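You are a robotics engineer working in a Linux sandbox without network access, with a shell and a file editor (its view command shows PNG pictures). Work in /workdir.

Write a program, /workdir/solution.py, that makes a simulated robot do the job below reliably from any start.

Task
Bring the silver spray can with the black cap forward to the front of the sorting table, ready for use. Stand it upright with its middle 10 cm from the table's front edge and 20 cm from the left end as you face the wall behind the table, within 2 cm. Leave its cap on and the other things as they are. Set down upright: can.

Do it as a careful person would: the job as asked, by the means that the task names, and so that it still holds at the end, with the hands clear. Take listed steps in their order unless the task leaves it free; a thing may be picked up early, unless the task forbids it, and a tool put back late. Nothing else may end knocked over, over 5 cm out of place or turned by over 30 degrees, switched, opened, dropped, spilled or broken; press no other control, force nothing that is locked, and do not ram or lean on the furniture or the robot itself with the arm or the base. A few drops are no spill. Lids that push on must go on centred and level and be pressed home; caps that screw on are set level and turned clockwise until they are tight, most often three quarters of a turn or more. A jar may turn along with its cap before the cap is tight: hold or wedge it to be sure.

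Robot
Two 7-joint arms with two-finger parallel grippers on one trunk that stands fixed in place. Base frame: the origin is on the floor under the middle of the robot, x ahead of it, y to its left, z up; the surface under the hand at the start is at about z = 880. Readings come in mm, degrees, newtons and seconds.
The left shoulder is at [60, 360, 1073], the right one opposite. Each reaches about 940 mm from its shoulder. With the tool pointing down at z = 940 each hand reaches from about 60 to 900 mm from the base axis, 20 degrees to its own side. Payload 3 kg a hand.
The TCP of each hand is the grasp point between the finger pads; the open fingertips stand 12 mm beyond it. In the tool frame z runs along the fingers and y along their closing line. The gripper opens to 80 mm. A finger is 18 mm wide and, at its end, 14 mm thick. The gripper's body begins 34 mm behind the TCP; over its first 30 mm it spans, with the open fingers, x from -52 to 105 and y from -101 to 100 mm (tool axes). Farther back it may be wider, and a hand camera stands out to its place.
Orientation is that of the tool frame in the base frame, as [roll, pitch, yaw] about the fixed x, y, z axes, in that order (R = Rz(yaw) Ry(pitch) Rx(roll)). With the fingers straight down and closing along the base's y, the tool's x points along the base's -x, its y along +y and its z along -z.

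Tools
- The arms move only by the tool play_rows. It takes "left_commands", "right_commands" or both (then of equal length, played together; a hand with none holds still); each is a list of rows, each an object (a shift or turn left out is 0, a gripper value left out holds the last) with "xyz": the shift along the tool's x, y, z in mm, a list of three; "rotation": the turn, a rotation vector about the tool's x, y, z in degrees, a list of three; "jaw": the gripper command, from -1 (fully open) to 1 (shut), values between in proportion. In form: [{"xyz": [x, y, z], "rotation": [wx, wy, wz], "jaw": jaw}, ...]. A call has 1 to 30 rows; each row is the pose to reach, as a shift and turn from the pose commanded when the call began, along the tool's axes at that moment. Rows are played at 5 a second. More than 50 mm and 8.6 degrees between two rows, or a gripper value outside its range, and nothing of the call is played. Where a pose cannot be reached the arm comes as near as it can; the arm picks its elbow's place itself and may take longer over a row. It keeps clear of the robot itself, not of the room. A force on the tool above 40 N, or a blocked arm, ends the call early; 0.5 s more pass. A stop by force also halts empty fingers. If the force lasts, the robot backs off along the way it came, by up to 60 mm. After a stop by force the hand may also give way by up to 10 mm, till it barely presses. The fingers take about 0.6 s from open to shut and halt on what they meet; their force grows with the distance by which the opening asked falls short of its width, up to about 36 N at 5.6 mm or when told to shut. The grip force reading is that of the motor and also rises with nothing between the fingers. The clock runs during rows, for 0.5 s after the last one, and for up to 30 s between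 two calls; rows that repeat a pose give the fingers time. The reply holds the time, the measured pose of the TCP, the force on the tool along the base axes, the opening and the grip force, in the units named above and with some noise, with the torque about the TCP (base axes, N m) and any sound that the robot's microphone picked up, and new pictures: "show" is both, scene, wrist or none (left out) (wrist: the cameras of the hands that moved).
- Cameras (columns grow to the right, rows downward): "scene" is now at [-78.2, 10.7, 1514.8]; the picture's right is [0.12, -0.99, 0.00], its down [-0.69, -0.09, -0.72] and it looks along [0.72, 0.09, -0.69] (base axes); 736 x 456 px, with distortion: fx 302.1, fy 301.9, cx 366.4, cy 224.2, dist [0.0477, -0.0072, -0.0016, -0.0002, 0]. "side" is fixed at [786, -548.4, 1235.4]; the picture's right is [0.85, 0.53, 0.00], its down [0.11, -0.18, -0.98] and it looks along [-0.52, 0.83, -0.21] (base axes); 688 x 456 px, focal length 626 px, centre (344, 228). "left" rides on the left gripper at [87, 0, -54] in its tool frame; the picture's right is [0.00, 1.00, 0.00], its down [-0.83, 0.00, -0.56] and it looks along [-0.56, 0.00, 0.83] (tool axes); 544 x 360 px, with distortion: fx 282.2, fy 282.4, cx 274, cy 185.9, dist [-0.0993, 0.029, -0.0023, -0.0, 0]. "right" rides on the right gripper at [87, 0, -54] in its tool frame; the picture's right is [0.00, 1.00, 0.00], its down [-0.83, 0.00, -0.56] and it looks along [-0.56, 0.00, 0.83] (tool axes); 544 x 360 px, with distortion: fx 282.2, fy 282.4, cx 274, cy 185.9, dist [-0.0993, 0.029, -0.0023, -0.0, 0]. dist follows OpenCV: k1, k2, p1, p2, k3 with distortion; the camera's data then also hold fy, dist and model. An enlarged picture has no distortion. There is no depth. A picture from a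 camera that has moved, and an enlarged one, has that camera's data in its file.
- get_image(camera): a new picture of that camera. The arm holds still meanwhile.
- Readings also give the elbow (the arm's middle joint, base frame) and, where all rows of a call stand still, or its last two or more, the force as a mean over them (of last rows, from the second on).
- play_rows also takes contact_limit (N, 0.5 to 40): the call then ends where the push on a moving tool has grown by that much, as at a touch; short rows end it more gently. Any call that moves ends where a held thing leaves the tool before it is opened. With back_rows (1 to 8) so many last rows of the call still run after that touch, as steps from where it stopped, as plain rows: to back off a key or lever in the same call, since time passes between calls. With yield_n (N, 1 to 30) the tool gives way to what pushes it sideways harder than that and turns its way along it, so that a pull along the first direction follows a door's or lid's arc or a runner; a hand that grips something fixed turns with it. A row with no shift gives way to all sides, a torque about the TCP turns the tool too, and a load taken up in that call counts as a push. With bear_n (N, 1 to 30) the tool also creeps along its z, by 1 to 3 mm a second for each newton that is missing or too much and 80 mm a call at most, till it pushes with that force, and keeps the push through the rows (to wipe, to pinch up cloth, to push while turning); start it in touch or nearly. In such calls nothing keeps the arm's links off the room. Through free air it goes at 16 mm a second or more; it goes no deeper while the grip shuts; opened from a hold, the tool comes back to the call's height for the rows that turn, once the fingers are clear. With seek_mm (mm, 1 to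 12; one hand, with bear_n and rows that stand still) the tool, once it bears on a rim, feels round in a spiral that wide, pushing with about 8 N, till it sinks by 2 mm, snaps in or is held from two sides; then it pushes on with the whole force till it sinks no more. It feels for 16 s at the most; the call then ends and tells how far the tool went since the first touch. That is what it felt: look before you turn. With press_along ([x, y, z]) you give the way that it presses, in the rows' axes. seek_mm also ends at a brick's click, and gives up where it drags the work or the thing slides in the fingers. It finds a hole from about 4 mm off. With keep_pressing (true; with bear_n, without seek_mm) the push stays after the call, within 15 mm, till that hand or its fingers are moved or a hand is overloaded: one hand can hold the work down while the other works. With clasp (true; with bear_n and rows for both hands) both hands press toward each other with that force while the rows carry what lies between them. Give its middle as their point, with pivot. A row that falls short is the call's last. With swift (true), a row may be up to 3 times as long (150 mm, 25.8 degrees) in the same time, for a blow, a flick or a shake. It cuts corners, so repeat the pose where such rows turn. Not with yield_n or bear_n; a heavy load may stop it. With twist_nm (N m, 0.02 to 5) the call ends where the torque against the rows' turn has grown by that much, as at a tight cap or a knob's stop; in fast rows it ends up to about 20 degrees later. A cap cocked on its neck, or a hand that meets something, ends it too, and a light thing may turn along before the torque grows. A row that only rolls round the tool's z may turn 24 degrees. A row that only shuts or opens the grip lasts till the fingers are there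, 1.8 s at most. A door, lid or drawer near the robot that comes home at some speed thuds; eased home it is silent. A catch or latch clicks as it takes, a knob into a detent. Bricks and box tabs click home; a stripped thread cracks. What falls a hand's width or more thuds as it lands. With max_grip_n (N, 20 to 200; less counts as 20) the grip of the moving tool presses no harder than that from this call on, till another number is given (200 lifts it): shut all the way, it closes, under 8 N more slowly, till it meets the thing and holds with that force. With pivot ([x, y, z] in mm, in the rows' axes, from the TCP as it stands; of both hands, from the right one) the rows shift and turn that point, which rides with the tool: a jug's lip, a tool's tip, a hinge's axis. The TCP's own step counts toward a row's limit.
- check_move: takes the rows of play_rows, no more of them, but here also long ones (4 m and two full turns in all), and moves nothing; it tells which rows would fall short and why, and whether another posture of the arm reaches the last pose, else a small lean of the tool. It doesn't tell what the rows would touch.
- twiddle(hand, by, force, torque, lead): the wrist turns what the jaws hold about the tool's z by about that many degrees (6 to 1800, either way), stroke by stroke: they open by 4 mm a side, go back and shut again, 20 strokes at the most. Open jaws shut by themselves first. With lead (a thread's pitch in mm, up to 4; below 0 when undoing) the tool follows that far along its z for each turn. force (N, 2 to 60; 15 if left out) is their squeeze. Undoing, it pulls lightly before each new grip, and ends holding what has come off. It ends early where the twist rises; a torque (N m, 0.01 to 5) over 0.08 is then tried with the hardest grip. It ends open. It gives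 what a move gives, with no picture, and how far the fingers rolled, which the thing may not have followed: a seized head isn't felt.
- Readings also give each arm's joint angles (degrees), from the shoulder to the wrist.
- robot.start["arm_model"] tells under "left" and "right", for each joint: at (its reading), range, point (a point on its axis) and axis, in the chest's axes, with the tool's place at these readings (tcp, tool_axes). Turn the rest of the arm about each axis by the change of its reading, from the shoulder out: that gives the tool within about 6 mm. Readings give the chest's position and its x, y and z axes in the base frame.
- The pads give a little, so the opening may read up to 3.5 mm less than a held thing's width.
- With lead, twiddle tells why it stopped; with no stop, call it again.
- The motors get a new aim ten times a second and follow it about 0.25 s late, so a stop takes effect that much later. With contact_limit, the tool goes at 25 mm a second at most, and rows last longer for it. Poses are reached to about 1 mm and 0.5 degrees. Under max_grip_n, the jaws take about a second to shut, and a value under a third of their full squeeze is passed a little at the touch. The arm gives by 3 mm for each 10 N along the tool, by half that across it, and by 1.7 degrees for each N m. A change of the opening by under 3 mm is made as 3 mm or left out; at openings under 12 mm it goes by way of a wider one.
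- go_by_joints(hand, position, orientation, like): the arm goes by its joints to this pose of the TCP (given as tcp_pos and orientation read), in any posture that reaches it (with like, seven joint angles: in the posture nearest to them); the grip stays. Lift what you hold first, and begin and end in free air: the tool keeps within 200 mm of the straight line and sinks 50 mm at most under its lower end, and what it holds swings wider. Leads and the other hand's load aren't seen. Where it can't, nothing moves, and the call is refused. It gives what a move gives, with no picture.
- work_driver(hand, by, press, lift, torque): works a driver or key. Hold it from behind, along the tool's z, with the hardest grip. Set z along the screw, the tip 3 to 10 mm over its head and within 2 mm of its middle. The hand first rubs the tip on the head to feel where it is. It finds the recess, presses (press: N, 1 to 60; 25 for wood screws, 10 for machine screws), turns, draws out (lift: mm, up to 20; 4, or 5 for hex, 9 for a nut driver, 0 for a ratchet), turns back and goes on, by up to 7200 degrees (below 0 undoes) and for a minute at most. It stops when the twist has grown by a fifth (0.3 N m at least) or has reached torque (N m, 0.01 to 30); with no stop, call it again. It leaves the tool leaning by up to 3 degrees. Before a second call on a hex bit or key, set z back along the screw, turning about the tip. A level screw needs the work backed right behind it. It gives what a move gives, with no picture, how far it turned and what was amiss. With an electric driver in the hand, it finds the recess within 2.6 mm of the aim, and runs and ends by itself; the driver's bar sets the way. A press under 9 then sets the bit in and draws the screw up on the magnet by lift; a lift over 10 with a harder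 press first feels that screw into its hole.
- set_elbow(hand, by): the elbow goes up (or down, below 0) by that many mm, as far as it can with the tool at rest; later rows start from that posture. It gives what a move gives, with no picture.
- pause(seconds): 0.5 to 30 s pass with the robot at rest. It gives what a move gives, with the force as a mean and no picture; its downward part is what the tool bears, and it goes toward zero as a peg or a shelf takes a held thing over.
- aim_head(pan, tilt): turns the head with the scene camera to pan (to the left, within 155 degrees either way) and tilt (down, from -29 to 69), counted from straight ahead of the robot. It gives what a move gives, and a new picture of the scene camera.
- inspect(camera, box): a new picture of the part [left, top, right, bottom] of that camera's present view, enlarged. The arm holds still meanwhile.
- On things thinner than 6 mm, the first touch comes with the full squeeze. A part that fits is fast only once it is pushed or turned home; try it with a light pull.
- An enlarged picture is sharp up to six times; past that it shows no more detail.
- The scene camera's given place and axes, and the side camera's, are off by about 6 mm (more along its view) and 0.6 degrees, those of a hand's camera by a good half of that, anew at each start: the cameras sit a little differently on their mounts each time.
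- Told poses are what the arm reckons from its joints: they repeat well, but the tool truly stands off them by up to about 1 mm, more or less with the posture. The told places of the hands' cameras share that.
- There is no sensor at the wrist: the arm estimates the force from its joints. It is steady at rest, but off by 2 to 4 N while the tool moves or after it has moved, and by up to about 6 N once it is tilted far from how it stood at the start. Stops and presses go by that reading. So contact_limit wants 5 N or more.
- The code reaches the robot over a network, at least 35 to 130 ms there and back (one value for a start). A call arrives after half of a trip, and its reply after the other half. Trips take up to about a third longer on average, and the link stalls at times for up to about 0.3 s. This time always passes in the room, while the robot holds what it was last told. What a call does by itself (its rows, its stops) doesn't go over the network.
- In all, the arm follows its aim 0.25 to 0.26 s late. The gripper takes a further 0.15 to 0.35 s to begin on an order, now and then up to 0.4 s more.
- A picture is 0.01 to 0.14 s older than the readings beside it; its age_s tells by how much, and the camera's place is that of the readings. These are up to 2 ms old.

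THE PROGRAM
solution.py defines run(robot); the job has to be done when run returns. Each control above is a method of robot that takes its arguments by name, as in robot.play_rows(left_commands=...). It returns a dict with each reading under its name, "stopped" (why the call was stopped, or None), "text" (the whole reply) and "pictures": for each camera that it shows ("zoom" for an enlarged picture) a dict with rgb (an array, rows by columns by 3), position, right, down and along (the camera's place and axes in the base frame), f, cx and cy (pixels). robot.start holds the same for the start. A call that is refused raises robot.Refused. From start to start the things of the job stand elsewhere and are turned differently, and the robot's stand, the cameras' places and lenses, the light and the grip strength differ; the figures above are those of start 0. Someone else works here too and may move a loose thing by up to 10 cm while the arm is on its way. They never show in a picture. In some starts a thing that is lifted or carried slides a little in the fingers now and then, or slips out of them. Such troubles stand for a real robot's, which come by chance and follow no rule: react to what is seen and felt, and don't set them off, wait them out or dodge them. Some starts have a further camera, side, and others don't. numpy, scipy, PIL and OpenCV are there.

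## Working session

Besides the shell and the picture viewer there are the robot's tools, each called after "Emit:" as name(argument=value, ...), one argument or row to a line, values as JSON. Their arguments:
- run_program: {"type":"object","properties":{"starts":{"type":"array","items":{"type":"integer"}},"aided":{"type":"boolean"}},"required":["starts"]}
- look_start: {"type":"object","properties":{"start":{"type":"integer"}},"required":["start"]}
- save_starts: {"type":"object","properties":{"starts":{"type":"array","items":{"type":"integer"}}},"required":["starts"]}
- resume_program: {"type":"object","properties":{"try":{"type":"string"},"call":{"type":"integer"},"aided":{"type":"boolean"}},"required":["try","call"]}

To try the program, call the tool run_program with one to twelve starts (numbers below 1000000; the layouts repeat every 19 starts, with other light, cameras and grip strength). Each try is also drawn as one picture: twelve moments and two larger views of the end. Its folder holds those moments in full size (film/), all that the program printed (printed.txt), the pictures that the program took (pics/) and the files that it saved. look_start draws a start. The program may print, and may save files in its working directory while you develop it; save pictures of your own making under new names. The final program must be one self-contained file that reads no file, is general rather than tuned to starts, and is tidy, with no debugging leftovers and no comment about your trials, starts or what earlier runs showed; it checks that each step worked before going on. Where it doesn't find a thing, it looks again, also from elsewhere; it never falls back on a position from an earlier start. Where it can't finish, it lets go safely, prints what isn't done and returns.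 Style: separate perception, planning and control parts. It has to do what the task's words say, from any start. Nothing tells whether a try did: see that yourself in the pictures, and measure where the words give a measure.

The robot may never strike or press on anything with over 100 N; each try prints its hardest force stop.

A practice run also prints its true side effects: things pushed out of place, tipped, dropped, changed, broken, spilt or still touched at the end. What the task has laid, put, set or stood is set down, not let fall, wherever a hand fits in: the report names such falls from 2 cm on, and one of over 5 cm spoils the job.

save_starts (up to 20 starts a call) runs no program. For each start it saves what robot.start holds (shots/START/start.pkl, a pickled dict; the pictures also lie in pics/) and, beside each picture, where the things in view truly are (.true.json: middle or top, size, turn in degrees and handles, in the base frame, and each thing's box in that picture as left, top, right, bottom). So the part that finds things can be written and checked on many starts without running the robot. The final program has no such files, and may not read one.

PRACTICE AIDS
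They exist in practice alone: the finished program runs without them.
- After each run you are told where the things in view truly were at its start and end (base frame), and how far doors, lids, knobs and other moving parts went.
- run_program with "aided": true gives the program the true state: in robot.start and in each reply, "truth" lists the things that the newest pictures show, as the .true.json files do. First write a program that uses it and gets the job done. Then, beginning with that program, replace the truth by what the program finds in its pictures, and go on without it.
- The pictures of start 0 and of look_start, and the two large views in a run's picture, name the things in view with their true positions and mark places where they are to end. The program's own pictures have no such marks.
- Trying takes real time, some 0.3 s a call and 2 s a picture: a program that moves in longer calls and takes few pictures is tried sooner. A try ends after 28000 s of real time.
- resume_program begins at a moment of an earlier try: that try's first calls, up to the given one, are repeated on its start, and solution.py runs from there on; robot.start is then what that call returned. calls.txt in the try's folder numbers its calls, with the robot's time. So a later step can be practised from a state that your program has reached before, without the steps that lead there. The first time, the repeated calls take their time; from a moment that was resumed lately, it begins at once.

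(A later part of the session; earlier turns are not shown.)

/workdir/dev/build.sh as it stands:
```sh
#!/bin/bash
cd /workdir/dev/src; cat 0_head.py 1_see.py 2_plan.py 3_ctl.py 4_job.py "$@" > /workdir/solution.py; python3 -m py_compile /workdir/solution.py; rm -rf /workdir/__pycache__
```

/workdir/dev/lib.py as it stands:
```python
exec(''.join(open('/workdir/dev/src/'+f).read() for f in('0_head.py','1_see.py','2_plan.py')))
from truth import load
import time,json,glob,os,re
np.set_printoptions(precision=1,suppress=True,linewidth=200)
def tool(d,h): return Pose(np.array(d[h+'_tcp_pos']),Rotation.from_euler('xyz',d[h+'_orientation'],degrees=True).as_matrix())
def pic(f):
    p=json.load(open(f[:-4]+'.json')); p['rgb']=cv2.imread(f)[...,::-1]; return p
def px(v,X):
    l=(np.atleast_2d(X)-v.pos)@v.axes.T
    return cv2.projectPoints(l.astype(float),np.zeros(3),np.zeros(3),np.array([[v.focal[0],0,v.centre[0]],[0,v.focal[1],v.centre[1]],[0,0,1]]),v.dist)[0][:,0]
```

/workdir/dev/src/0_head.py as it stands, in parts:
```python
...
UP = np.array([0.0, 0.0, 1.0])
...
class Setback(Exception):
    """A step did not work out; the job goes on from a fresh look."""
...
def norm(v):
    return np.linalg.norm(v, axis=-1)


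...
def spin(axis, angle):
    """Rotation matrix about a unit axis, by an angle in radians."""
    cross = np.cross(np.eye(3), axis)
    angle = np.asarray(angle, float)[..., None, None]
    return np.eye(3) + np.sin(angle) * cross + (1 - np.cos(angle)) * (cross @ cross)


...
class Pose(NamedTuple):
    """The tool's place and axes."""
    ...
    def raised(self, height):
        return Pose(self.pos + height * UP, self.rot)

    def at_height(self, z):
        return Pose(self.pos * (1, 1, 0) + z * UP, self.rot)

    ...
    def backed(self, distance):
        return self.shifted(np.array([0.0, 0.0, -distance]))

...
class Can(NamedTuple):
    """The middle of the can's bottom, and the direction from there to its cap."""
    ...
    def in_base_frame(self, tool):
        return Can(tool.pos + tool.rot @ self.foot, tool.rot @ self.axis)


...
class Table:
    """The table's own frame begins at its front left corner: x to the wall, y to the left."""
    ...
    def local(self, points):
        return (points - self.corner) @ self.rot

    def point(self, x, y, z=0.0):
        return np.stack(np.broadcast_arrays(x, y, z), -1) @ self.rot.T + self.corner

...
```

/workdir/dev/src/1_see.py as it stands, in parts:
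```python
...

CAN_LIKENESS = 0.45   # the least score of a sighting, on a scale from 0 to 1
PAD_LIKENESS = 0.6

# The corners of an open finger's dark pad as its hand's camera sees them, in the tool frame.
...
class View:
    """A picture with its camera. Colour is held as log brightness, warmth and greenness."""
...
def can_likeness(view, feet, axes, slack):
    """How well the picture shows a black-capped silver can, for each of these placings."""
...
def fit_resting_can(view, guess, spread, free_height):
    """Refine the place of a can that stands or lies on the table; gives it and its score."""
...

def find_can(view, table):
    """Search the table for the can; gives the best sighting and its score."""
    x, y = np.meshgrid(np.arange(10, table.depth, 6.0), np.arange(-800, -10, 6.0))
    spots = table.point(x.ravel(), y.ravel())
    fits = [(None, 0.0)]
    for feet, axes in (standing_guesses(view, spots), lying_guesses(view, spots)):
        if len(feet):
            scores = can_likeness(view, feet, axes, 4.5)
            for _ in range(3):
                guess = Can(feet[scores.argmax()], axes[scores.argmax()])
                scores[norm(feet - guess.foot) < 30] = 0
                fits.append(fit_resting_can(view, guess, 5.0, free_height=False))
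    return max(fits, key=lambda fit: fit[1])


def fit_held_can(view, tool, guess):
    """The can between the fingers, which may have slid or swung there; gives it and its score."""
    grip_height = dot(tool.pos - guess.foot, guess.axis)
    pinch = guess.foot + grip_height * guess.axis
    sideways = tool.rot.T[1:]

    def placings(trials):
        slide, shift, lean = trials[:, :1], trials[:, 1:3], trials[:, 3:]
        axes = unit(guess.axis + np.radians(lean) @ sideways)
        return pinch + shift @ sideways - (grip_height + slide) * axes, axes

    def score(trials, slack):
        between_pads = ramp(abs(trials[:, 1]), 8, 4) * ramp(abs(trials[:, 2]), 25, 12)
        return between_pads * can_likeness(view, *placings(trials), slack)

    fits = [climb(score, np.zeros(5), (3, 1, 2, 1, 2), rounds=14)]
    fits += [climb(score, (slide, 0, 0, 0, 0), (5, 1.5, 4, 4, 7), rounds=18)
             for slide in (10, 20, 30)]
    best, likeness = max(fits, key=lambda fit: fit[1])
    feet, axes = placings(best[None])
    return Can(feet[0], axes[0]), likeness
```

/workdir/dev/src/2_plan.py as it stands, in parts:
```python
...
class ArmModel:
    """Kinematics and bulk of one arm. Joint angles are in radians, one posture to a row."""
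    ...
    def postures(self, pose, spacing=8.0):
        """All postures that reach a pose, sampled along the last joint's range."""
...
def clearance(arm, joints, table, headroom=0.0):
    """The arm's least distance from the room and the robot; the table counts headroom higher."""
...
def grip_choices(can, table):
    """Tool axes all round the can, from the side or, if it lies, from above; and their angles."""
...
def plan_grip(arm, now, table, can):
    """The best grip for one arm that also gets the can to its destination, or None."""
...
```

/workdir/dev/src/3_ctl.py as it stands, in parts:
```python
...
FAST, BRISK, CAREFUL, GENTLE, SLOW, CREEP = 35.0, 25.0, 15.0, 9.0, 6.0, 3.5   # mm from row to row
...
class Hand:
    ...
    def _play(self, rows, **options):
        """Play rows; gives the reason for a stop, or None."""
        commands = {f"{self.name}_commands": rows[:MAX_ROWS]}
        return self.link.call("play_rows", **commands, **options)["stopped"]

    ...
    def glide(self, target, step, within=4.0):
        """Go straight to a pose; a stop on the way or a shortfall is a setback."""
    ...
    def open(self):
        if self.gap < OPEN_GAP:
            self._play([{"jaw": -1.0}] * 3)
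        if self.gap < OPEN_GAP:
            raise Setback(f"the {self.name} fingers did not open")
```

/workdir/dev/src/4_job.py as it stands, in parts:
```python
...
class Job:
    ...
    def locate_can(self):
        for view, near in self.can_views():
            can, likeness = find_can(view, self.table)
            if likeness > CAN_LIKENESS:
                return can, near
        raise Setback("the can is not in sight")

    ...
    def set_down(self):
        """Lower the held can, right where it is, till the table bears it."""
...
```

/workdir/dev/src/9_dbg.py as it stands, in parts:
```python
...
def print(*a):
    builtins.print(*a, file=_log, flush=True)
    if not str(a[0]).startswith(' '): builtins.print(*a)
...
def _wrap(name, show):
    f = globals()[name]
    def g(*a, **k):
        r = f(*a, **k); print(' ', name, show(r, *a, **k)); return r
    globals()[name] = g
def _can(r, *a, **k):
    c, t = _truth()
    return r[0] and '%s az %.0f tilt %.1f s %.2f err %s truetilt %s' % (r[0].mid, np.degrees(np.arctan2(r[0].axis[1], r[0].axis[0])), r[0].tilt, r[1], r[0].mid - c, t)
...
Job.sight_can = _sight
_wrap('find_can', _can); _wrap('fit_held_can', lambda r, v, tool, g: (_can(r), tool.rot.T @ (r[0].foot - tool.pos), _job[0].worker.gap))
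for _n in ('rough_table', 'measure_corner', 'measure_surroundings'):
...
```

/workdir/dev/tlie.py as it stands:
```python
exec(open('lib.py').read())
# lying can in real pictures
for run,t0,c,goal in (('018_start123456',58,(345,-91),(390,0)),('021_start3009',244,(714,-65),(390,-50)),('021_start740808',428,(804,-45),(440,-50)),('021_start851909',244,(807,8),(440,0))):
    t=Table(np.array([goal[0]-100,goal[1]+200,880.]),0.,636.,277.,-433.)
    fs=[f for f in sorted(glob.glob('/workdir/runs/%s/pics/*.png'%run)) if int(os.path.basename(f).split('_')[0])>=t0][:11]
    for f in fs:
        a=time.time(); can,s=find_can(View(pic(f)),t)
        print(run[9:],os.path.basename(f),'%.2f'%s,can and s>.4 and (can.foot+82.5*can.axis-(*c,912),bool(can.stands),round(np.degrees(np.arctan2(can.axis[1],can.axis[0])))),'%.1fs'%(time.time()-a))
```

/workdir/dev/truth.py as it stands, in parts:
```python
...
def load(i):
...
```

```bash
cd /workdir/dev; cat > tfalse.py <<'E'
exec(open('lib.py').read())
G=[(440,0),(390,-50),(340,0),(390,-50),(390,0),(440,0),(440,0),(390,-50),(390,0),(440,50),(390,0),(390,50),(390,0),(390,0),(340,0),(390,0),(390,0),(440,-50),(440,-50)]
n=0; best=[]
for d in sorted(glob.glob('/workdir/runs/01[567]_*')):
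    g=G[int(d.split('start')[1])%19]
    t=Table(np.array([g[0]-100,g[1]+200,880.]),0.,636.,277.,-433.)
    fs=[f for f in sorted(glob.glob(d+'/pics/*.png')) if 'side' not in f]
    for f in fs[:9]+fs[-1:]:
        can,s=find_can(View(pic(f)),t); n+=1
        if can and not can.stands:
            best.append(s)
            if s>0.4: print(f[14:],'%.2f'%s,can.middle,can.axis)
print(n,np.round(sorted(best)[-10:],2).tolist())
E
python3 tfalse.py
```

```text
015_start5001/pics/000_left.png 0.41 [831.1 -15.  912. ] [-0.7  0.7  0. ]
015_start5001/pics/007_left.png 0.51 [ 579.1 -162.2  912. ] [-0.6  0.8  0. ]
015_start5003/pics/000_right.png 0.53 [ 452.5 -519.7  912. ] [-0.2  1.   0. ]
015_start5003/pics/007_left.png 0.48 [ 623.4 -140.4  912. ] [-0.6  0.8  0. ]
015_start5005/pics/005_left.png 0.57 [ 570.1 -104.3  912. ] [-0.6  0.8  0. ]
015_start5006/pics/006_left.png 0.53 [622.1 -56.7 912. ] [-0.6  0.8  0. ]
015_start5007/pics/006_left.png 0.46 [ 569.6 -134.6  912. ] [-0.6  0.8  0. ]
015_start5008/pics/005_left.png 0.48 [578.2 -98.7 912. ] [-0.6  0.8  0. ]
015_start5009/pics/005_left.png 0.52 [ 569.  -107.8  912. ] [-0.6  0.8  0. ]
015_start5010/pics/004_left.png 0.47 [ 579.7 -149.3  912. ] [-0.6  0.8  0. ]
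016_start5013/pics/007_left.png 0.50 [ 575.2 -122.7  912. ] [-0.6  0.8  0. ]
016_start5014/pics/000_right.png 0.40 [ 620.8 -195.1  912. ] [0.9 0.4 0. ]
016_start5015/pics/000_left.png 0.42 [ 731.3 -252.4  912. ] [-0.7  0.7  0. ]
016_start5015/pics/007_left.png 0.50 [ 680.2 -161.3  912. ] [-0.7  0.7  0. ]
016_start5018/pics/007_left.png 0.48 [ 509.4 -120.4  912. ] [-0.6  0.8  0. ]
016_start5020/pics/007_left.png 0.45 [ 574.9 -133.   912. ] [-0.6  0.8  0. ]
016_start5023/pics/000_left.png 0.44 [855.    6.4 912. ] [-0.7  0.7  0. ]
017_start123456/pics/004_left.png 0.49 [ 554.9 -137.1  912. ] [-0.6  0.8  0. ]
017_start184202/pics/000_left.png 0.40 [922.3 -66.9 912. ] [ 0.1 -1.   0. ]
017_start184202/pics/007_left.png 0.45 [ 579.3 -137.2  912. ] [-0.4  0.9  0. ]
017_start295303/pics/000_left.png 0.41 [962.1 -35.3 912. ] [-0.7  0.7  0. ]
017_start306404/pics/006_left.png 0.51 [ 590.4 -135.1  912. ] [-0.6  0.8  0. ]
017_start417505/pics/000_left.png 0.44 [ 985.  -156.8  912. ] [-0.7  0.7  0. ]
017_start654321/pics/007_left.png 0.51 [ 637.8 -192.9  912. ] [-0.6  0.8  0. ]
017_start73101/pics/007_left.png 0.44 [ 507.7 -185.9  912. ] [ 0.5 -0.9  0. ]
017_start851909/pics/000_left.png 0.42 [ 910.9 -127.6  912. ] [-0.7  0.7  0. ]
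017_start851909/pics/007_left.png 0.52 [ 606.4 -126.   912. ] [-0.6  0.8  0. ]
017_start962010/pics/006_left.png 0.51 [ 534.9 -144.2  912. ] [-0.6  0.8  0. ]
360 [0.5, 0.51, 0.51, 0.51, 0.51, 0.52, 0.52, 0.53, 0.53, 0.57]
```

```bash
cd /workdir/dev; python3 - <<'E'
s=open('src/1_see.py').read()
s=s.replace('''CAN_LIKENESS = 0.45   # the least score of a sighting, on a scale from 0 to 1
''','''CAN_LIKENESS = 0.45    # the least score of a sighting, on a scale from 0 to 1
LYING_LIKENESS = 0.6   # a white finger with its dark pad looks somewhat like a lying can
''')
a=s.index('def find_can'); b=s.index('def fit_held_can')
s=s[:a]+'''def find_can(view, table):
    """Search the table for the can; gives the best sighting, or None."""
    x, y = np.meshgrid(np.arange(10, table.depth, 6.0), np.arange(-800, -10, 6.0))
    spots = table.point(x.ravel(), y.ravel())
    found, best = None, 0.0
    for guesses, least in ((standing_guesses, CAN_LIKENESS), (lying_guesses, LYING_LIKENESS)):
        feet, axes = guesses(view, spots)
        scores = can_likeness(view, feet, axes, 4.5)
        for _ in range(min(len(feet), 3)):
            guess = Can(feet[scores.argmax()], axes[scores.argmax()])
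            scores[norm(feet - guess.foot) < 30] = 0
            can, likeness = fit_resting_can(view, guess, 5.0, free_height=False)
            if likeness > max(best, least):
                found, best = can, likeness
    return found


'''+s[b:]
open('src/1_see.py','w').write(s)
s=open('src/4_job.py').read()
s=s.replace('''            can, likeness = find_can(view, self.table)
            if likeness > CAN_LIKENESS:
''','''            can = find_can(view, self.table)
            if can is not None:
''')
open('src/4_job.py','w').write(s)
s=open('src/9_dbg.py').read()
s=s.replace("_wrap('find_can', _can)","_wrap('find_can', lambda r, *a: _can((r, 0)))")
open('src/9_dbg.py','w').write(s)
E
sed -i 's/can,s=find_can(View(pic(f)),t)/can=find_can(View(pic(f)),t); s=1/' tlie.py tfalse.py; python3 tlie.py | grep -c None;  ./build.sh 9_dbg.py; cd ../runs; for s in 3009 740808 851909; do t=$(grep -m1 'left the tool' 021_start$s/log.txt | awk '{print $1}'); grep -A5 " $t s" 021_start$s/calls.txt | tr '\n' ';'; echo; done
```

```text
9
209 235.6 s play_rows;210 238.8 s play_rows;211 241.0 s play_rows;212 243.0 s play_rows;213 244.9 s play_rows;214 245.0 s get_image;
367 422.4 s play_rows;368 425.4 s play_rows;369 427.7 s play_rows;370 429.8 s play_rows;371 431.8 s play_rows;372 431.9 s get_image;
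218 237.6 s play_rows;219 241.2 s play_rows;220 243.4 s play_rows;221 245.5 s play_rows;222 247.3 s play_rows;223 247.3 s get_image;
```

Emit:
resume_program(
  try="018_start123456",
  call=48,
  aided=true,
)

```text
start 123456: the program ran to its end; ended at 578 s after 344 calls; force stops 0; side effects: can tipped; can is still touched; can was dropped, not set down; capped cleaner can was let fall 21 cm into its place; picture: runs/022_start123456/film.png
truly, at the start (base frame, mm): capped cleaner can middle [706.0, -165.0, 962.0], turned 139.0 degrees; can cap middle [706.0, -165.0, 1063.0], turned 139.0 degrees; tied video cable middle [420.0, -304.0, 889.0], turned -100.0 degrees; laptop battery middle [410.0, -500.0, 890.0], turned -75.0 degrees; parts bin middle [730.0, -380.0, 950.0], turned -90.0 degrees
truly, at the end (base frame, mm): capped cleaner can middle [142.0, -8.0, 771.0], turned 112.0 degrees; laptop battery middle [410.0, -500.0, 890.0], turned -75.0 degrees; tied video cable middle [420.0, -304.0, 889.0], turned -100.0 degrees
Setback: the can is not in sight.
Setback: the can is not in sight.
Setback: the can is not in sight.
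Setback: the can is not in sight.
Setback: the can is not in sight.
Setback: the can is not in sight.
Setback: the can is not in sight.
Setback: the can is not in sight.
Setback: the can is not in sight.
Setback: the can is not in sight.
Setback: the can is not in sight.
Setback: the can is not in sight.
Setback: the can is not in sight.
Setback: the can is not in sight.
Setback: the can is not in sight.
Setback: the can is not in sight.
Setback: the can is not in sight.
Setback: the can is not in sight.
Setback: the can is not in sight.
Setback: the can is not in sight.
Not done: the can was not seen standing upright at its place.
END [386.1  -4.3 880. ] (array([142.,  -8., 771.]), 90)
```

```bash
cd /workdir/runs/022_start123456; head -n 32 log.txt | cut -c1-200; ls pics | grep png | head -14 | tr '\n' ' '
```

```text
  rough_table [279.6 186.8 880. ] 1.00 deg depth inf bins inf -inf
      61.7 l J [ 372.4   70.1 1169.8] [  8. -12.  10. 126.  53. 102.  41.] [3.1, -5.1, -0.6] 79.6 0.2 None  off 1 
      63.3 l J [ 401.   108.4 1189.7] [  5.  -6.  21. 106.  18. 110.  28.] [0.6, -2.2, -0.8] 79.6 0.0 None  off 3 
  measure_corner [284.6 195.  880. ] 0.43 deg depth inf bins inf -inf
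      65.7 l J [ 576.5  -22.8 1270. ] [23. 21. 19. 62. -7. 98. 41.] [0.4, 1.3, 0.2] 79.6 0.0 None  off 2 
  measure_surroundings [284.6 195.  880. ] 0.43 deg depth 635 bins 277 -433
  find_can None
  find_can None
  find_can None
      69.9 l J [ 385.8  -24.5 1270.3] [ 18. -11.  28. 100.   5.  90.  46.] [2.0, -0.9, 0.7] 79.6 0.0 clr 197  off 1 
  find_can None
      72.1 l J [ 484.7  116.9 1269.9] [ 15. -12.  13. 102.   3.  89.  28.] [0.6, -2.2, -0.5] 79.6 0.1 clr 216  off 0 
  find_can None
      74.7 l J [ 387.3 -204.  1270. ] [ 46.  24.  21.  57.  -8. 100.  64.] [1.4, 0.5, 0.5] 79.6 0.1 clr 54  off 1 
  find_can None
      77.3 l J [ 526.4  138.8 1321.5] [22. -5.  6. 88. -9. 97. 29.] [2.0, -2.0, 0.2] 79.6 0.2 clr 233  off 7 
      79.2 l J [ 419.6  470.4 1279.8] [ 11. -33. -19. 118. -10.  94.  -6.] [1.8, -0.8, 0.6] 79.6 0.1 clr 213  off 1 
  find_can None
  find_can None
  find_can None
  find_can None
Setback: the can is not in sight.
  find_can None
  find_can None
      90.2 l J [ 557.9  259.2 1317.4] [22. -7. -7. 90. -5. 96. 16.] [0.8, -1.7, -0.5] 79.6 0.1 clr 254  off 2 
      91.8 l J [ 575.9  -21.8 1270.5] [33. 20.  4. 62. -2. 98. 38.] [2.5, -1.4, -1.1] 79.6 0.0 clr 236  off 4 
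  find_can None
      94.9 l J [ 386.8  -24.1 1270. ] [ 38.  -9.  10. 100.   2.  89.  49.] [1.4, -0.6, 0.9] 79.6 0.0 clr 214  off 2 
  find_can None
      97.8 l J [ 485.   116.7 1270. ] [ 15. -12.  13. 102.   2.  90.  28.] [1.9, -2.9, -0.5] 79.6 0.0 clr 216  off 0 
  find_can None
      100.4 l J [ 387.3 -204.7 1270.3] [ 46.  24.  21.  56.  -9. 101.  64.] [2.3, -0.2, 0.0] 79.6 0.0 clr 53  off 1 
061_scene.png 064_left.png 067_left.png 068_left.png 069_scene.png 070_left.png 072_left.png 075_left.png 077_left.png 081_scene.png 082_scene.png 083_scene.png 084_scene.png 085_left.png 
```

View /workdir/runs/022_start123456/film.png

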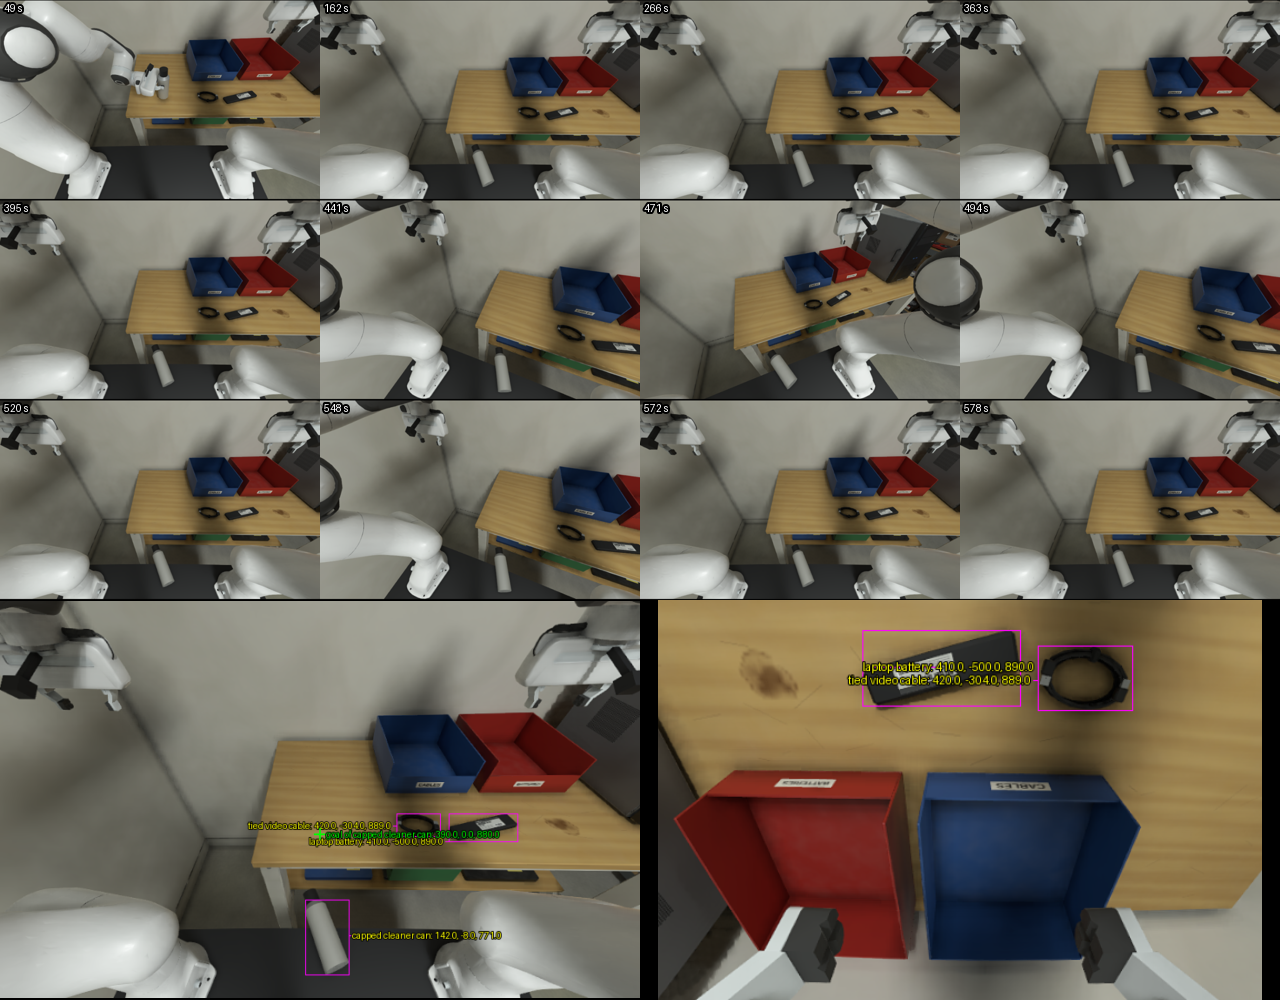

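```bash
cd /workdir/dev; cat > src/9_lay.py <<'E'


_laid = []
_carry0 = Job.carry
def _topple(self, spot):
    if _laid: return _carry0(self, spot)
    _laid.append(1)
    hand = self.worker
    rnd = np.random.default_rng(int(abs(self.link.robot.start['left_tcp_pos'][0]) * 10))
    foot = self.held.in_base_frame(hand.pose).foot
    u = rnd.uniform(0.1, 1.0)
    while u < 1 and self.table.local(foot + u * (spot - foot))[0] > self.table.depth - 230: u += .05
    _carry0(self, foot + min(u, 1) * (spot - foot))
    self.set_down(); self.held = None; hand.open()
    p = hand.pose
    hand.glide(p.backed(70), CAREFUL, 30); hand._play([{'jaw': 1.0}] * 3)
    hand.glide(p.backed(70).raised(25), CAREFUL, 30)
    try: hand.glide(p.backed(-15).raised(25), CAREFUL, 30)
    except Setback: pass
    hand.glide(p.raised(25), CAREFUL, 30)
    raise Setback('FAKE topple')
Job.carry = _topple
ATTEMPTS = 7
E
./build.sh 9_dbg.py 9_lay.py
```

```text
(no output)
```

Emit:
run_program(
  starts=[0,2,6,11,13,17],
  aided=true,
)

```text
start 0: the program ran to its end; ended at 121 s after 102 calls; force stops 0; side effects: none; picture: runs/023_start0/film.png
truly, at the start (base frame, mm): capped cleaner can middle [520.0, 29.0, 962.0], turned -82.0 degrees; can cap middle [520.0, 29.0, 1063.0], turned -82.0 degrees; tied video cable middle [470.0, -253.0, 889.0], turned -100.0 degrees; parts bin middle [780.0, -380.0, 950.0], turned -90.0 degrees
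truly, at the end (base frame, mm): capped cleaner can middle [439.0, -1.0, 962.0], turned -97.0 degrees; laptop battery middle [460.0, -500.0, 890.0], turned -75.0 degrees; tied video cable middle [470.0, -253.0, 889.0], turned -100.0 degrees
Setback: FAKE topple.
Setback: the can has slid in the fingers.
Done: the can stands 2 mm from its place, with its cap on.
END [438.   -1.3 880. ] (array([439.,  -1., 962.]), 0)

start 2: the program ran to its end; ended at 206 s after 190 calls; force stops 0; side effects: none; picture: runs/023_start2/film.png
truly, at the start (base frame, mm): capped cleaner can middle [799.0, -159.0, 962.0], turned -113.0 degrees; sorting table top [560.0, -500.0, 880.0], turned -180.0 degrees; parts bin middle [680.0, -380.0, 950.0], turned -90.0 degrees; tied video cable middle [370.0, -298.0, 889.0], turned -100.0 degrees; can cap middle [799.0, -159.0, 1063.0], turned -113.0 degrees; laptop battery middle [360.0, -500.0, 890.0], turned -75.0 degrees; parts bin middle [680.0, -710.0, 950.0], turned -90.0 degrees
truly, at the end (base frame, mm): capped cleaner can middle [340.0, -2.0, 962.0], turned -157.0 degrees; sorting table top [560.0, -500.0, 880.0], turned -180.0 degrees; laptop battery middle [360.0, -500.0, 890.0], turned -75.0 degrees; tied video cable middle [370.0, -298.0, 889.0], turned -100.0 degrees
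Setback: the can has slid in the fingers.
Setback: the can has slid in the fingers.
Setback: the can has slid in the fingers.
Setback: the can has slid in the fingers.
Setback: the can has slid in the fingers.
Done: the can stands 2 mm from its place, with its cap on.
END [340.2  -1.8 880. ] (array([340.,  -2., 962.]), 0)

start 6: the program ran to its end; ended at 158 s after 134 calls; force stops 0; side effects: none; picture: runs/023_start6/film.png
truly, at the start (base frame, mm): capped cleaner can middle [927.0, -21.0, 962.0], turned -168.0 degrees; tied video cable middle [470.0, -130.0, 889.0], turned -100.0 degrees; parts bin middle [780.0, -380.0, 950.0], turned -90.0 degrees; laptop battery middle [460.0, -500.0, 890.0], turned -75.0 degrees; can cap middle [927.0, -21.0, 1063.0], turned -168.0 degrees
truly, at the end (base frame, mm): capped cleaner can middle [439.0, -2.0, 962.0], turned 173.0 degrees; laptop battery middle [460.0, -500.0, 890.0], turned -75.0 degrees
Setback: FAKE topple.
Setback: the can has slid in the fingers.
Done: the can stands 1 mm from its place, with its cap on.
END [439.4  -1.3 880. ] (array([439.,  -2., 962.]), 0)

start 11: the program ran to its end; ended at 108 s after 96 calls; force stops 0; side effects: none; picture: runs/023_start11/film.png
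truly, at the start (base frame, mm): capped cleaner can middle [703.0, -58.0, 962.0], turned 23.0 degrees; can cap middle [703.0, -58.0, 1063.0], turned 23.0 degrees; tied video cable middle [420.0, -107.0, 889.0], turned -100.0 degrees; parts bin middle [730.0, -330.0, 950.0], turned -90.0 degrees; laptop battery middle [410.0, -450.0, 890.0], turned -75.0 degrees
truly, at the end (base frame, mm): capped cleaner can middle [390.0, 50.0, 962.0], turned -39.0 degrees; sorting table top [610.0, -450.0, 880.0], turned 180.0 degrees; laptop battery middle [410.0, -450.0, 890.0], turned -75.0 degrees
Setback: FAKE topple.
Done: the can stands 2 mm from its place, with its cap on.
END [388.7  47.8 880. ] (array([390.,  50., 962.]), 0)

start 13: the program ran to its end; ended at 70 s after 59 calls; force stops 0; side effects: can tipped; picture: runs/023_start13/film.png
truly, at the start (base frame, mm): capped cleaner can middle [706.0, -165.0, 962.0], turned 139.0 degrees; sorting table top [610.0, -500.0, 880.0], turned -180.0 degrees; can cap middle [706.0, -165.0, 1063.0], turned 139.0 degrees; tied video cable middle [420.0, -304.0, 889.0], turned -100.0 degrees; parts bin middle [730.0, -380.0, 950.0], turned -90.0 degrees; laptop battery middle [410.0, -500.0, 890.0], turned -75.0 degrees
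truly, at the end (base frame, mm): capped cleaner can middle [814.0, 49.0, 912.0], turned 62.0 degrees; laptop battery middle [410.0, -500.0, 890.0], turned -75.0 degrees; tied video cable middle [420.0, -304.0, 889.0], turned -100.0 degrees
Setback: FAKE topple.
Setback: no hand can reach the can.
Setback: no hand can reach the can.
Setback: no hand can reach the can.
Setback: no hand can reach the can.
Setback: no hand can reach the can.
Setback: no hand can reach the can.
Not done: the can was not seen standing upright at its place.
END [388.5  -2.  880. ] (array([814.,  49., 912.]), 90)

start 17: the program ran to its end; ended at 116 s after 94 calls; force stops 0; side effects: none; picture: runs/023_start17/film.png
truly, at the start (base frame, mm): capped cleaner can middle [591.0, -211.0, 962.0], turned -146.0 degrees; can cap middle [591.0, -211.0, 1063.0], turned -146.0 degrees; tied video cable middle [392.0, -270.0, 889.0], turned -100.0 degrees; laptop battery middle [460.0, -550.0, 890.0], turned -75.0 degrees; parts bin middle [780.0, -430.0, 950.0], turned -90.0 degrees
truly, at the end (base frame, mm): capped cleaner can middle [440.0, -53.0, 962.0], turned -98.0 degrees; laptop battery middle [460.0, -550.0, 890.0], turned -75.0 degrees; tied video cable middle [392.0, -270.0, 889.0], turned -100.0 degrees
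Setback: FAKE topple.
Done: the can stands 0 mm from its place, with its cap on.
END [439.9 -51.  880. ] (array([440., -53., 962.]), 0)
```

```bash
cd /workdir/runs; sed -n '/FAKE/,$p' 023_start0/log.txt | head -48 | cut -c1-170; echo; grep -h -B1 -A1 'gap\|fit_held' /dev/null; grep -B2 'Setback' 023_start2/log.txt | cut -c1-170; sed -n '/FAKE/,$p' 023_start13/log.txt | head -5; grep plan_grip 023_start13/log.txt | head -2
```

```text
Setback: FAKE topple.
      49.2 l R [ 481.6   15.1 1015.4] [  21.    6.   35.  145. -123.   76.  -26.] [3.6, -4.2, 0.2] 79.6 0.1 clr 77   
      51.5 l R [ 391.6   15.3 1014.6] [  27.   -2.   41.  153. -110.   80.  -25.] [5.0, -4.9, -1.1] 79.6 0.0 clr 75   
      53.3 l R [ 391.8   15.2 1175. ] [  29.  -29.   32.  150. -100.   57.  -46.] [1.9, -5.1, -1.6] 79.6 0.1 clr 150   
  find_can [520.2  25.9 962.5] az 0 tilt 0.0 s 0.00 err [0.2 0.9 0.5] truetilt 0
  plan_grip ('left', 71, 0, array([ 35., -32.,  29., 154., -97.,  58., -49.]))
  plan_grip ('right', 69, -5, array([ 23., -20.,  47., 141., -89.,  68., -51.]))
      59.0 l J [ 370.    25.7 1175. ] [ 34. -32.  30. 154. -97.  57. -49.] [3.2, -6.8, 0.1] 79.6 0.1 clr 132  off 1 
  fit_resting_can [521.1  25.5 961.1] az 0 tilt 0.0 s 0.77 err [ 1.1  0.5 -0.9] truetilt 0
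      61.9 l R [369.5  26.3 988.7] [  30.    1.   41.  155. -108.   84.  -23.] [4.6, -4.9, -0.6] 79.6 0.1 clr 54   
  fit_resting_can [520.6  23.8 962.3] az 0 tilt 0.0 s 0.76 err [ 0.6 -1.2  0.3] truetilt 0
      63.5 l R [411.4  24.1 989.4] [  27.    4.   37.  152. -115.   81.  -23.] [1.7, -4.4, -0.2] 79.6 0.0 clr 51   
  fit_resting_can [520.4  24.1 962.4] az 0 tilt 0.0 s 0.75 err [ 0.4 -0.9  0.4] truetilt 0
      64.9 l R [444.8  24.5 989.7] [  25.    6.   35.  150. -120.   80.  -24.] [1.9, -6.2, 1.5] 79.6 0.0 clr 51   
  fit_resting_can [520.6  24.1 962.4] az 0 tilt 0.0 s 0.74 err [ 0.6 -0.9  0.4] truetilt 0
      66.2 l R [474.7  24.3 989.9] [  23.    8.   32.  147. -124.   78.  -24.] [2.2, -3.3, -1.1] 79.6 0.0 clr 52   
  fit_resting_can [520.8  24.4 962.5] az 0 tilt 0.0 s 0.73 err [ 0.8 -0.6  0.5] truetilt 0
      67.6 l R [500.3  25.  989.8] [  22.   10.   31.  144. -126.   78.  -25.] [3.0, -3.8, -0.3] 79.6 0.0 clr 52   
  fit_resting_can [520.2  24.3 962.6] az 0 tilt 0.0 s 0.75 err [ 0.2 -0.7  0.6] truetilt 0
      68.8 l R [519.8  23.8 990.2] [  21.   11.   29.  142. -129.   76.  -25.] [2.7, -5.3, -0.7] 79.6 0.0 clr 53   
  fit_resting_can [520.7  24.1 962.4] az 0 tilt 0.0 s 0.74 err [ 0.7 -0.9  0.4] truetilt 0
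      70.6 l R [519.9  23.9 990.2] [  21.   11.   29.  142. -129.   75.  -25.] [2.7, -6.4, -0.8] 63.2 21.2 clr 53   
  fit_held_can ('[519.4  24.5 962.8] az -51 tilt 1.1 s 0.76 err [-0.6  0.5 -0.2] truetilt 0', array([-109.9,   -1.9,   -0.8]), 63.2)
      73.1 l R [ 518.9   25.4 1016.9] [  20.    7.   30.  142. -128.   72.  -26.] [3.9, -4.5, -5.5] 63.2 21.5 clr 79   
  fit_held_can ('[518.2  25.1 969.8] az -2 tilt 1.0 s 0.82 err [-1.8  0.1  0.8] truetilt 0', array([-129.6,   -1.3,   -2.6]), 63.2)
Setback: the can has slid in the fingers.
      75.2 l R [ 519.    25.6 1010.2] [  20.    8.   30.  142. -128.   74.  -26.] [0.6, -3.3, -2.1] 63.2 21.4 clr 73 stopped in row 5 (left hand): the force on the tool c
      76.8 l R [ 519.    25.5 1010.2] [  20.    8.   30.  142. -128.   74.  -26.] [0.4, -3.4, 0.5] 80.0 0.0 clr 73   
      79.0 l R [ 428.9   25.9 1010.2] [  26.    0.   35.  152. -116.   77.  -24.] [1.5, -3.9, -1.0] 80.0 0.0 clr 73   
      81.1 l R [ 428.2   26.1 1175.7] [  27.  -26.   29.  148. -106.   54.  -44.] [1.9, -5.9, -2.3] 80.0 0.1 clr 160   
  find_can [519.8  25.8 962.5] az 0 tilt 0.0 s 0.00 err [-0.2  0.8  0.5] truetilt 0
  plan_grip ('left', 71, 0, array([ 35., -32.,  29., 154., -97.,  58., -49.]))
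  plan_grip ('right', 69, -5, array([ 23., -20.,  47., 141., -89.,  68., -51.]))
      86.5 l J [ 370.    25.8 1174.7] [ 35. -32.  30. 154. -97.  57. -49.] [4.2, -4.4, -0.6] 80.0 0.2 clr 132  off 1 
  fit_resting_can [520.7  25.6 961. ] az 0 tilt 0.0 s 0.77 err [ 0.7  0.6 -1. ] truetilt 0
      89.4 l R [369.1  26.6 988.7] [  30.    1.   41.  156. -108.   83.  -22.] [3.1, -6.3, 0.1] 80.0 0.0 clr 55   
  fit_resting_can [520.4  24.  962.4] az 0 tilt 0.0 s 0.76 err [ 0.4 -1.   0.4] truetilt 0
      90.9 l R [410.5  25.2 989.3] [  27.    4.   37.  152. -114.   82.  -24.] [2.7, -5.6, -1.4] 80.0 0.1 clr 52   
  fit_resting_can [519.8  24.1 962.5] az 0 tilt 0.0 s 0.76 err [-0.2 -0.9  0.5] truetilt 0
      92.3 l R [443.8  23.9 990. ] [  25.    5.   35.  150. -119.   79.  -24.] [1.5, -3.7, -1.1] 80.0 0.0 clr 53   
  fit_resting_can [520.3  24.3 962.6] az 0 tilt 0.0 s 0.75 err [ 0.3 -0.7  0.6] truetilt 0
      93.7 l R [475.1  24.3 990.9] [  23.    8.   32.  147. -124.   78.  -24.] [2.5, -5.9, -1.7] 80.0 0.3 clr 53   
  fit_resting_can [520.4  24.6 962.3] az 0 tilt 0.0 s 0.74 err [ 0.4 -0.4  0.3] truetilt 0
      95.1 l R [499.9  24.8 989.6] [  22.   10.   31.  144. -127.   77.  -24.] [1.5, -3.7, -1.0] 80.0 0.1 clr 52   
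  fit_resting_can [520.2  24.3 962.6] az 0 tilt 0.0 s 0.75 err [ 0.2 -0.7  0.6] truetilt 0
      96.3 l R [519.8  24.5 990. ] [  21.   12.   29.  142. -129.   77.  -25.] [1.8, -4.6, 0.1] 80.0 0.0 clr 52   
  fit_resting_can [520.   24.5 962.2] az 0 tilt 0.0 s 0.73 err [-0.  -0.5  0.2] truetilt 0
      98.1 l R [519.8  24.8 989.9] [  21.   12.   29.  142. -129.   77.  -25.] [1.1, -4.5, 0.0] 63.2 17.7 clr 52   

      31.6 l R [ 744.3 -138.4 1020.7] [ 11.  48.  31.  80. 136.  33.  15.] [1.8, 2.7, 1.2] 63.2 26.5 clr 55   
  fit_held_can ('[ 746.2 -152.   963.1] az 87 tilt 6.3 s 0.66 err [  0.2 -11.    0.1] truetilt 0', array([-140.1,   11.6,   15.7]), 63.2)
Setback: the can has slid in the fingers.
--
      61.5 l R [ 713.9 -120.  1018.7] [ 13.  40.  24.  91. 138.  40.  18.] [3.2, -0.6, -1.3] 63.2 22.0 clr 74   
  fit_held_can ('[ 718.  -127.9  963.2] az 31 tilt 0.5 s 0.76 err [-1.   0.1  0.2] truetilt 0', array([-138.1,    1.7,    7.2]), 63.2)
Setback: the can has slid in the fingers.
--
      86.4 l R [ 717.7 -125.4 1018.9] [ 14.  41.  24.  90. 145.  39.  13.] [1.0, 0.9, -0.4] 62.6 22.5 clr 66   
  fit_held_can ('[ 718.4 -125.8  963.7] az -63 tilt 2.5 s 0.75 err [-1.6  3.2  0.7] truetilt 0', array([-137.5,   -0.5,   -7.2]), 62.6)
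Setback: the can has slid in the fingers.
--
      124.6 l R [ 529.8  -64.7 1018.3] [  2.  17.  29. 129. 122.  62.  25.] [3.4, 0.2, 1.8] 62.6 22.4 clr 80   
  fit_held_can ('[532.9 -71.8 962.9] az 120 tilt 3.3 s 0.59 err [ 2.9 -5.8 -0.1] truetilt 0', array([-137.9,   -3.7,   10.2]), 62.6)
Setback: the can has slid in the fingers.
--
      154.7 l R [ 476.   -47.8 1018.9] [  3.  10.  28. 138. 121.  67.  26.] [3.4, 0.3, -2.0] 63.9 25.9 clr 81   
  fit_held_can ('[477.8 -50.7 978.9] az 141 tilt 2.4 s 0.55 err [-0.2 -0.7 15.9] truetilt 2', array([-122.4,   -3.8,    5.6]), 63.9)
Setback: the can has slid in the fingers.
Setback: FAKE topple.
      55.0 l R [ 620.2 -119.6 1014.9] [  5.  33.  31. 106. 114.  51.  30.] [-2.6, 3.1, 0.5] 79.9 0.1 clr 78   
      57.3 l R [ 603.7  -30.7 1016.3] [ -4.  24.  30. 119. 112.  60.  30.] [-1.8, 1.3, -1.3] 79.9 0.1 clr 79   
      59.1 l R [ 604.1  -31.7 1173.4] [ -5.   8.  31. 117. 109.  58.  50.] [-1.7, 2.7, -1.9] 79.9 0.1 clr 224   
  find_can None
  plan_grip ('left', 66, -79, array([ -2.,  18.,  26., 104., 102.,  58.,  54.]))
  plan_grip ('right', 49, -49, array([  -6.,   37.,   70.,  104., -112.,  123.,  -62.]))
```

View /workdir/runs/023_start17/film.png

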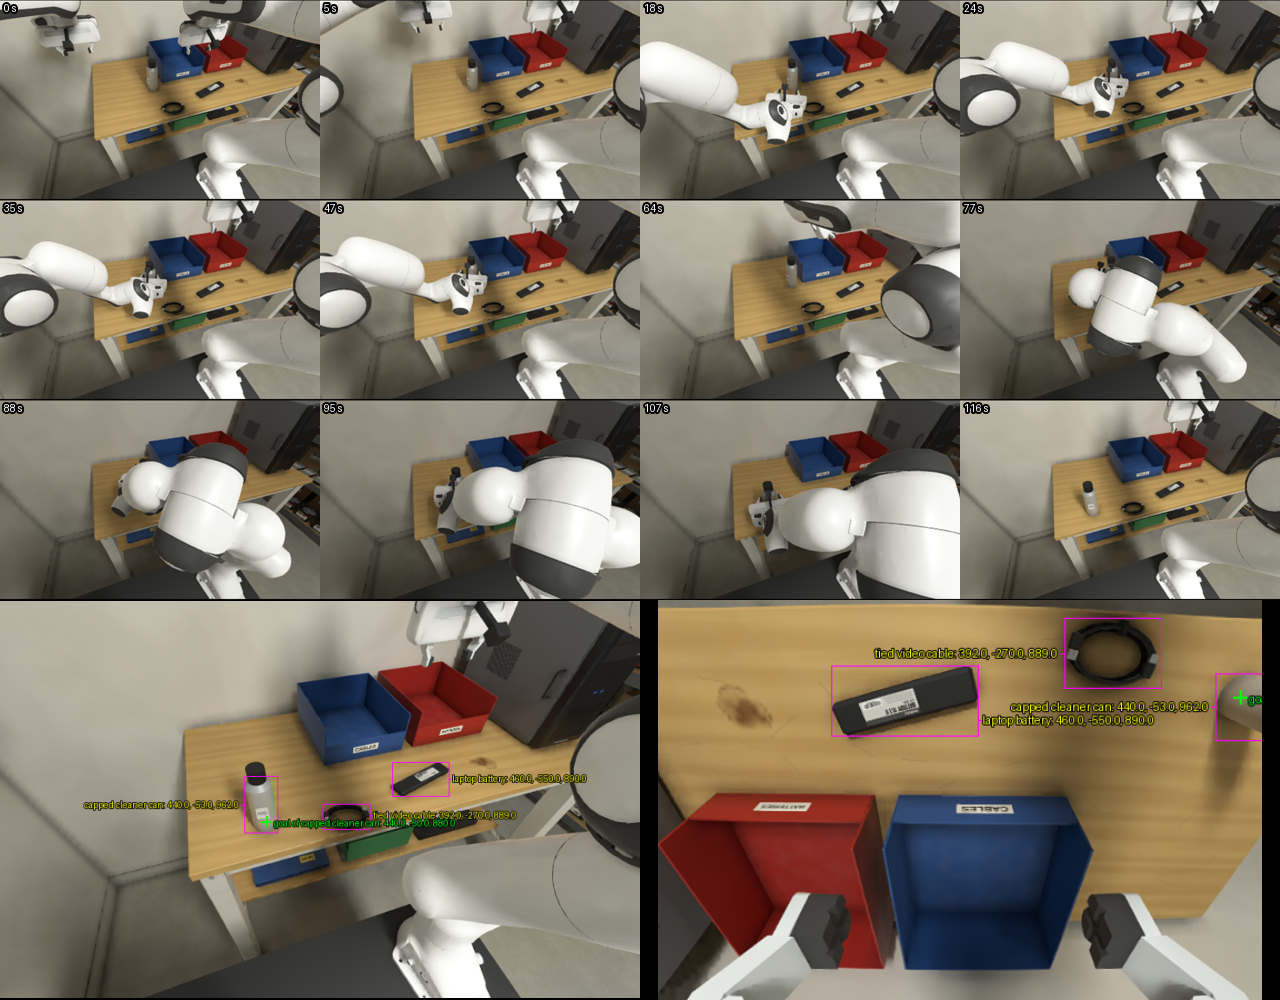

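```bash
cd /workdir/dev; cat > tplan_lie.py <<'E'
exec(open('lib.py').read())
import sys
d,T=load(13)
t=Table(np.array([290,200,880.]),0.,636.,277.,-433.)
arms=[ArmModel(d,h) for h in('left','right')]
a0=time.time()
for (x,y) in ((814,49),(400,-50),(500,50),(560,-120),(700,0),(800,-120)):
    row=[]
    for az in range(-180,180,30):
        ax=spin(UP,np.radians(az))[:,0]; can=Can(np.array([x,y,912.])-100*ax,ax)
        ps=[plan_grip(a,a.home,t,can) for a in arms]
        row.append('%4d:%s'%(az,'/'.join('%3d'%p.merit if p else '  -' for p in ps)))
    print((x,y),' '.join(row),flush=True)
print(time.time()-a0)
E
python3 tplan_lie.py; grep -h 'find_can\|plan_grip' ../runs/023_start13/log.txt | sed -n 4,9p
```

```text
(814, 49) -180:  -/  - -150:  -/  - -120:  -/  -  -90:  -/  -  -60:  -/  -  -30:  -/  -    0:  -/  -   30:  -/  -   60:  -/  -   90:  -/  -  120:  -/  -  150:  -/  -
(400, -50) -180: 47/ 47 -150: 47/ 45 -120: 46/ 46  -90: 32/ 47  -60: 44/ 45  -30: 45/ 45    0: 45/ 45   30: 46/ 45   60: 46/ 44   90: 38/ 46  120: 47/ 46  150: 48/ 47
(500, 50) -180: 48/ 44 -150: 47/  - -120: 47/  -  -90: 45/ 47  -60: 35/ 46  -30: 44/ 46    0: 45/ 45   30: 46/ 45   60: 46/ 44   90: 47/ 45  120: 47/ 46  150: 48/ 47
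(560, -120) -180: 43/  - -150: 43/ 43 -120: 46/ 47  -90:  -/  -  -60: 33/ 38  -30: 45/ 46    0: 41/ 41   30: 41/ 40   60: 44/ 42   90: 35/  -  120:  -/  -  150: 35/  -
(700, 0) -180: 42/  - -150: 43/  - -120: 42/ 42  -90: 39/ 42  -60: 33/ 42  -30:  -/ 41    0: 35/ 36   30: 40/  -   60: 42/ 34   90: 42/ 20  120:  -/  -  150:  -/  -
(800, -120) -180:  -/  - -150:  -/  - -120:  -/ 33  -90:  -/  -  -60:  -/  -  -30:  -/  -    0:  -/  -   30:  -/  -   60:  -/  -   90:  -/  -  120:  -/  -  150:  -/  -
102.96258449554443
  find_can None
  find_can None
  find_can [811.7  49.1 912. ] az -28 tilt 90.0 s 0.00 err [-2.3  0.1  0. ] truetilt 90
  plan_grip None
  plan_grip None
  find_can [811.5  49.1 912. ] az -28 tilt 90.0 s 0.00 err [-2.5  0.1  0. ] truetilt 90
```

```bash
cd /workdir/dev; cat > t2.py <<'E'
exec(open('lib.py').read())
d,T=load(13)
t=Table(np.array([290,200,880.]),0.,636.,277.,-433.)
arms=[ArmModel(d,h) for h in('left','right')]
for (x,y,az) in ((760,0,0),(814,49,-28),(814,-45,0),(800,-120,0),(860,0,0)):
  ax=spin(UP,np.radians(az))[:,0]; can=Can(np.array([x,y,912.])-100*ax,ax)
  for pitch in (0,10,20,30):
    out=[]
    for a in arms:
        rots,_=grip_choices(can,t)
        for z in (912,1000,1062,1120,1175):
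            n=0;c=-99
            for r in rots:
                r=r@spin(np.array([0,1.,0]),np.radians(pitch)); g=Pose(can.foot+110*ax,r); p=g.backed(min(150,z-912)).at_height(z)
                j=a.postures(p)
                if len(j): n+=len(j); c=max(c,clearance(a,j,t).max())
            out.append('%3d/%3.0f'%(n,c))
        out.append('|')
    print((x,y,az),pitch,' '.join(out))
E
python3 t2.py
```

```text
(760, 0, 0) 0  45/ 17  31/ 46  26/ 46  19/ 46   0/-99 |  47/ 17  33/ 46  26/ 46  18/ 46   0/-99 |
(760, 0, 0) 10  81/ 17  86/ 72  72/ 83  69/ 83  59/ 83 |  81/ 17  85/ 72  72/ 83  69/ 83  59/ 83 |
(760, 0, 0) 20 100/ 17 113/101 120/122 121/122 109/122 | 100/ 17 113/101 120/122 121/122 109/122 |
(760, 0, 0) 30 134/ 17 150/105 155/160 148/161 149/161 | 132/ 17 150/105 155/160 148/161 148/161 |
(814, 49, -28) 0   0/-99   0/-99   0/-99   0/-99   0/-99 |   0/-99   8/ 27   8/ 37  11/ 37   0/-99 |
(814, 49, -28) 10  67/ 13  74/ 52  84/ 71  50/ 71   0/-99 |  15/  5  19/ 52  30/ 71  20/ 71  10/ 71 |
(814, 49, -28) 20  62/ 17  75/ 78  85/106  82/106  86/106 |  33/  9  43/ 78  43/106  36/106  41/106 |
(814, 49, -28) 30  81/ 17  93/ 93 103/141 110/141 102/141 |  37/ 13  55/ 93  62/141  48/141  56/141 |
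(814, -45, 0) 0   0/-99   0/-99   0/-99   0/-99   0/-99 |   4/ -8   4/ -8   0/-99   0/-99   0/-99 |
(814, -45, 0) 10  11/  1  17/ 18  27/ 29  13/ 29   0/-99 |  55/  3  61/ 18  61/ 29  41/ 29  25/ 29 |
(814, -45, 0) 20  43/ 16  57/ 47  66/ 68  53/ 68  47/ 68 |  91/ 16 103/ 47 109/ 68 102/ 68  93/ 68 |
(814, -45, 0) 30  75/ 17 107/ 76 117/107 110/107  85/107 | 116/ 17 127/ 76 143/107 142/107 142/107 |
(800, -120, 0) 0   0/-99   0/-99   0/-99   0/-99   0/-99 |  56/  6  47/  6  39/  6  18/  6   0/-99 |
(800, -120, 0) 10   0/-99   9/ 32   7/ 43   0/-99   0/-99 |  97/ 13 105/ 32 107/ 43  99/ 43  71/ 43 |
(800, -120, 0) 20  10/  1  36/ 61  38/ 82  30/ 82  23/ 82 | 127/ 13 135/ 61 141/ 82 143/ 82 133/ 82 |
(800, -120, 0) 30  32/ 13  69/ 60  87/108  71/121  64/121 | 151/ 13 164/ 60 178/107 175/121 164/121 |
(860, 0, 0) 0   0/-99   0/-99   0/-99   0/-99   0/-99 |   0/-99   0/-99   0/-99   0/-99   0/-99 |
(860, 0, 0) 10   0/-99   0/-99   5/-17   0/-99   0/-99 |   0/-99   0/-99   5/-17   0/-99   0/-99 |
(860, 0, 0) 20   8/-30  43/  1  49/ 22  41/ 22  29/ 22 |   8/-30  43/  1  49/ 22  41/ 22  29/ 22 |
(860, 0, 0) 30  44/-14  93/ 30 109/ 61  99/ 61  82/ 61 |  44/-14  95/ 30 109/ 61  99/ 61  78/ 61 |
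```

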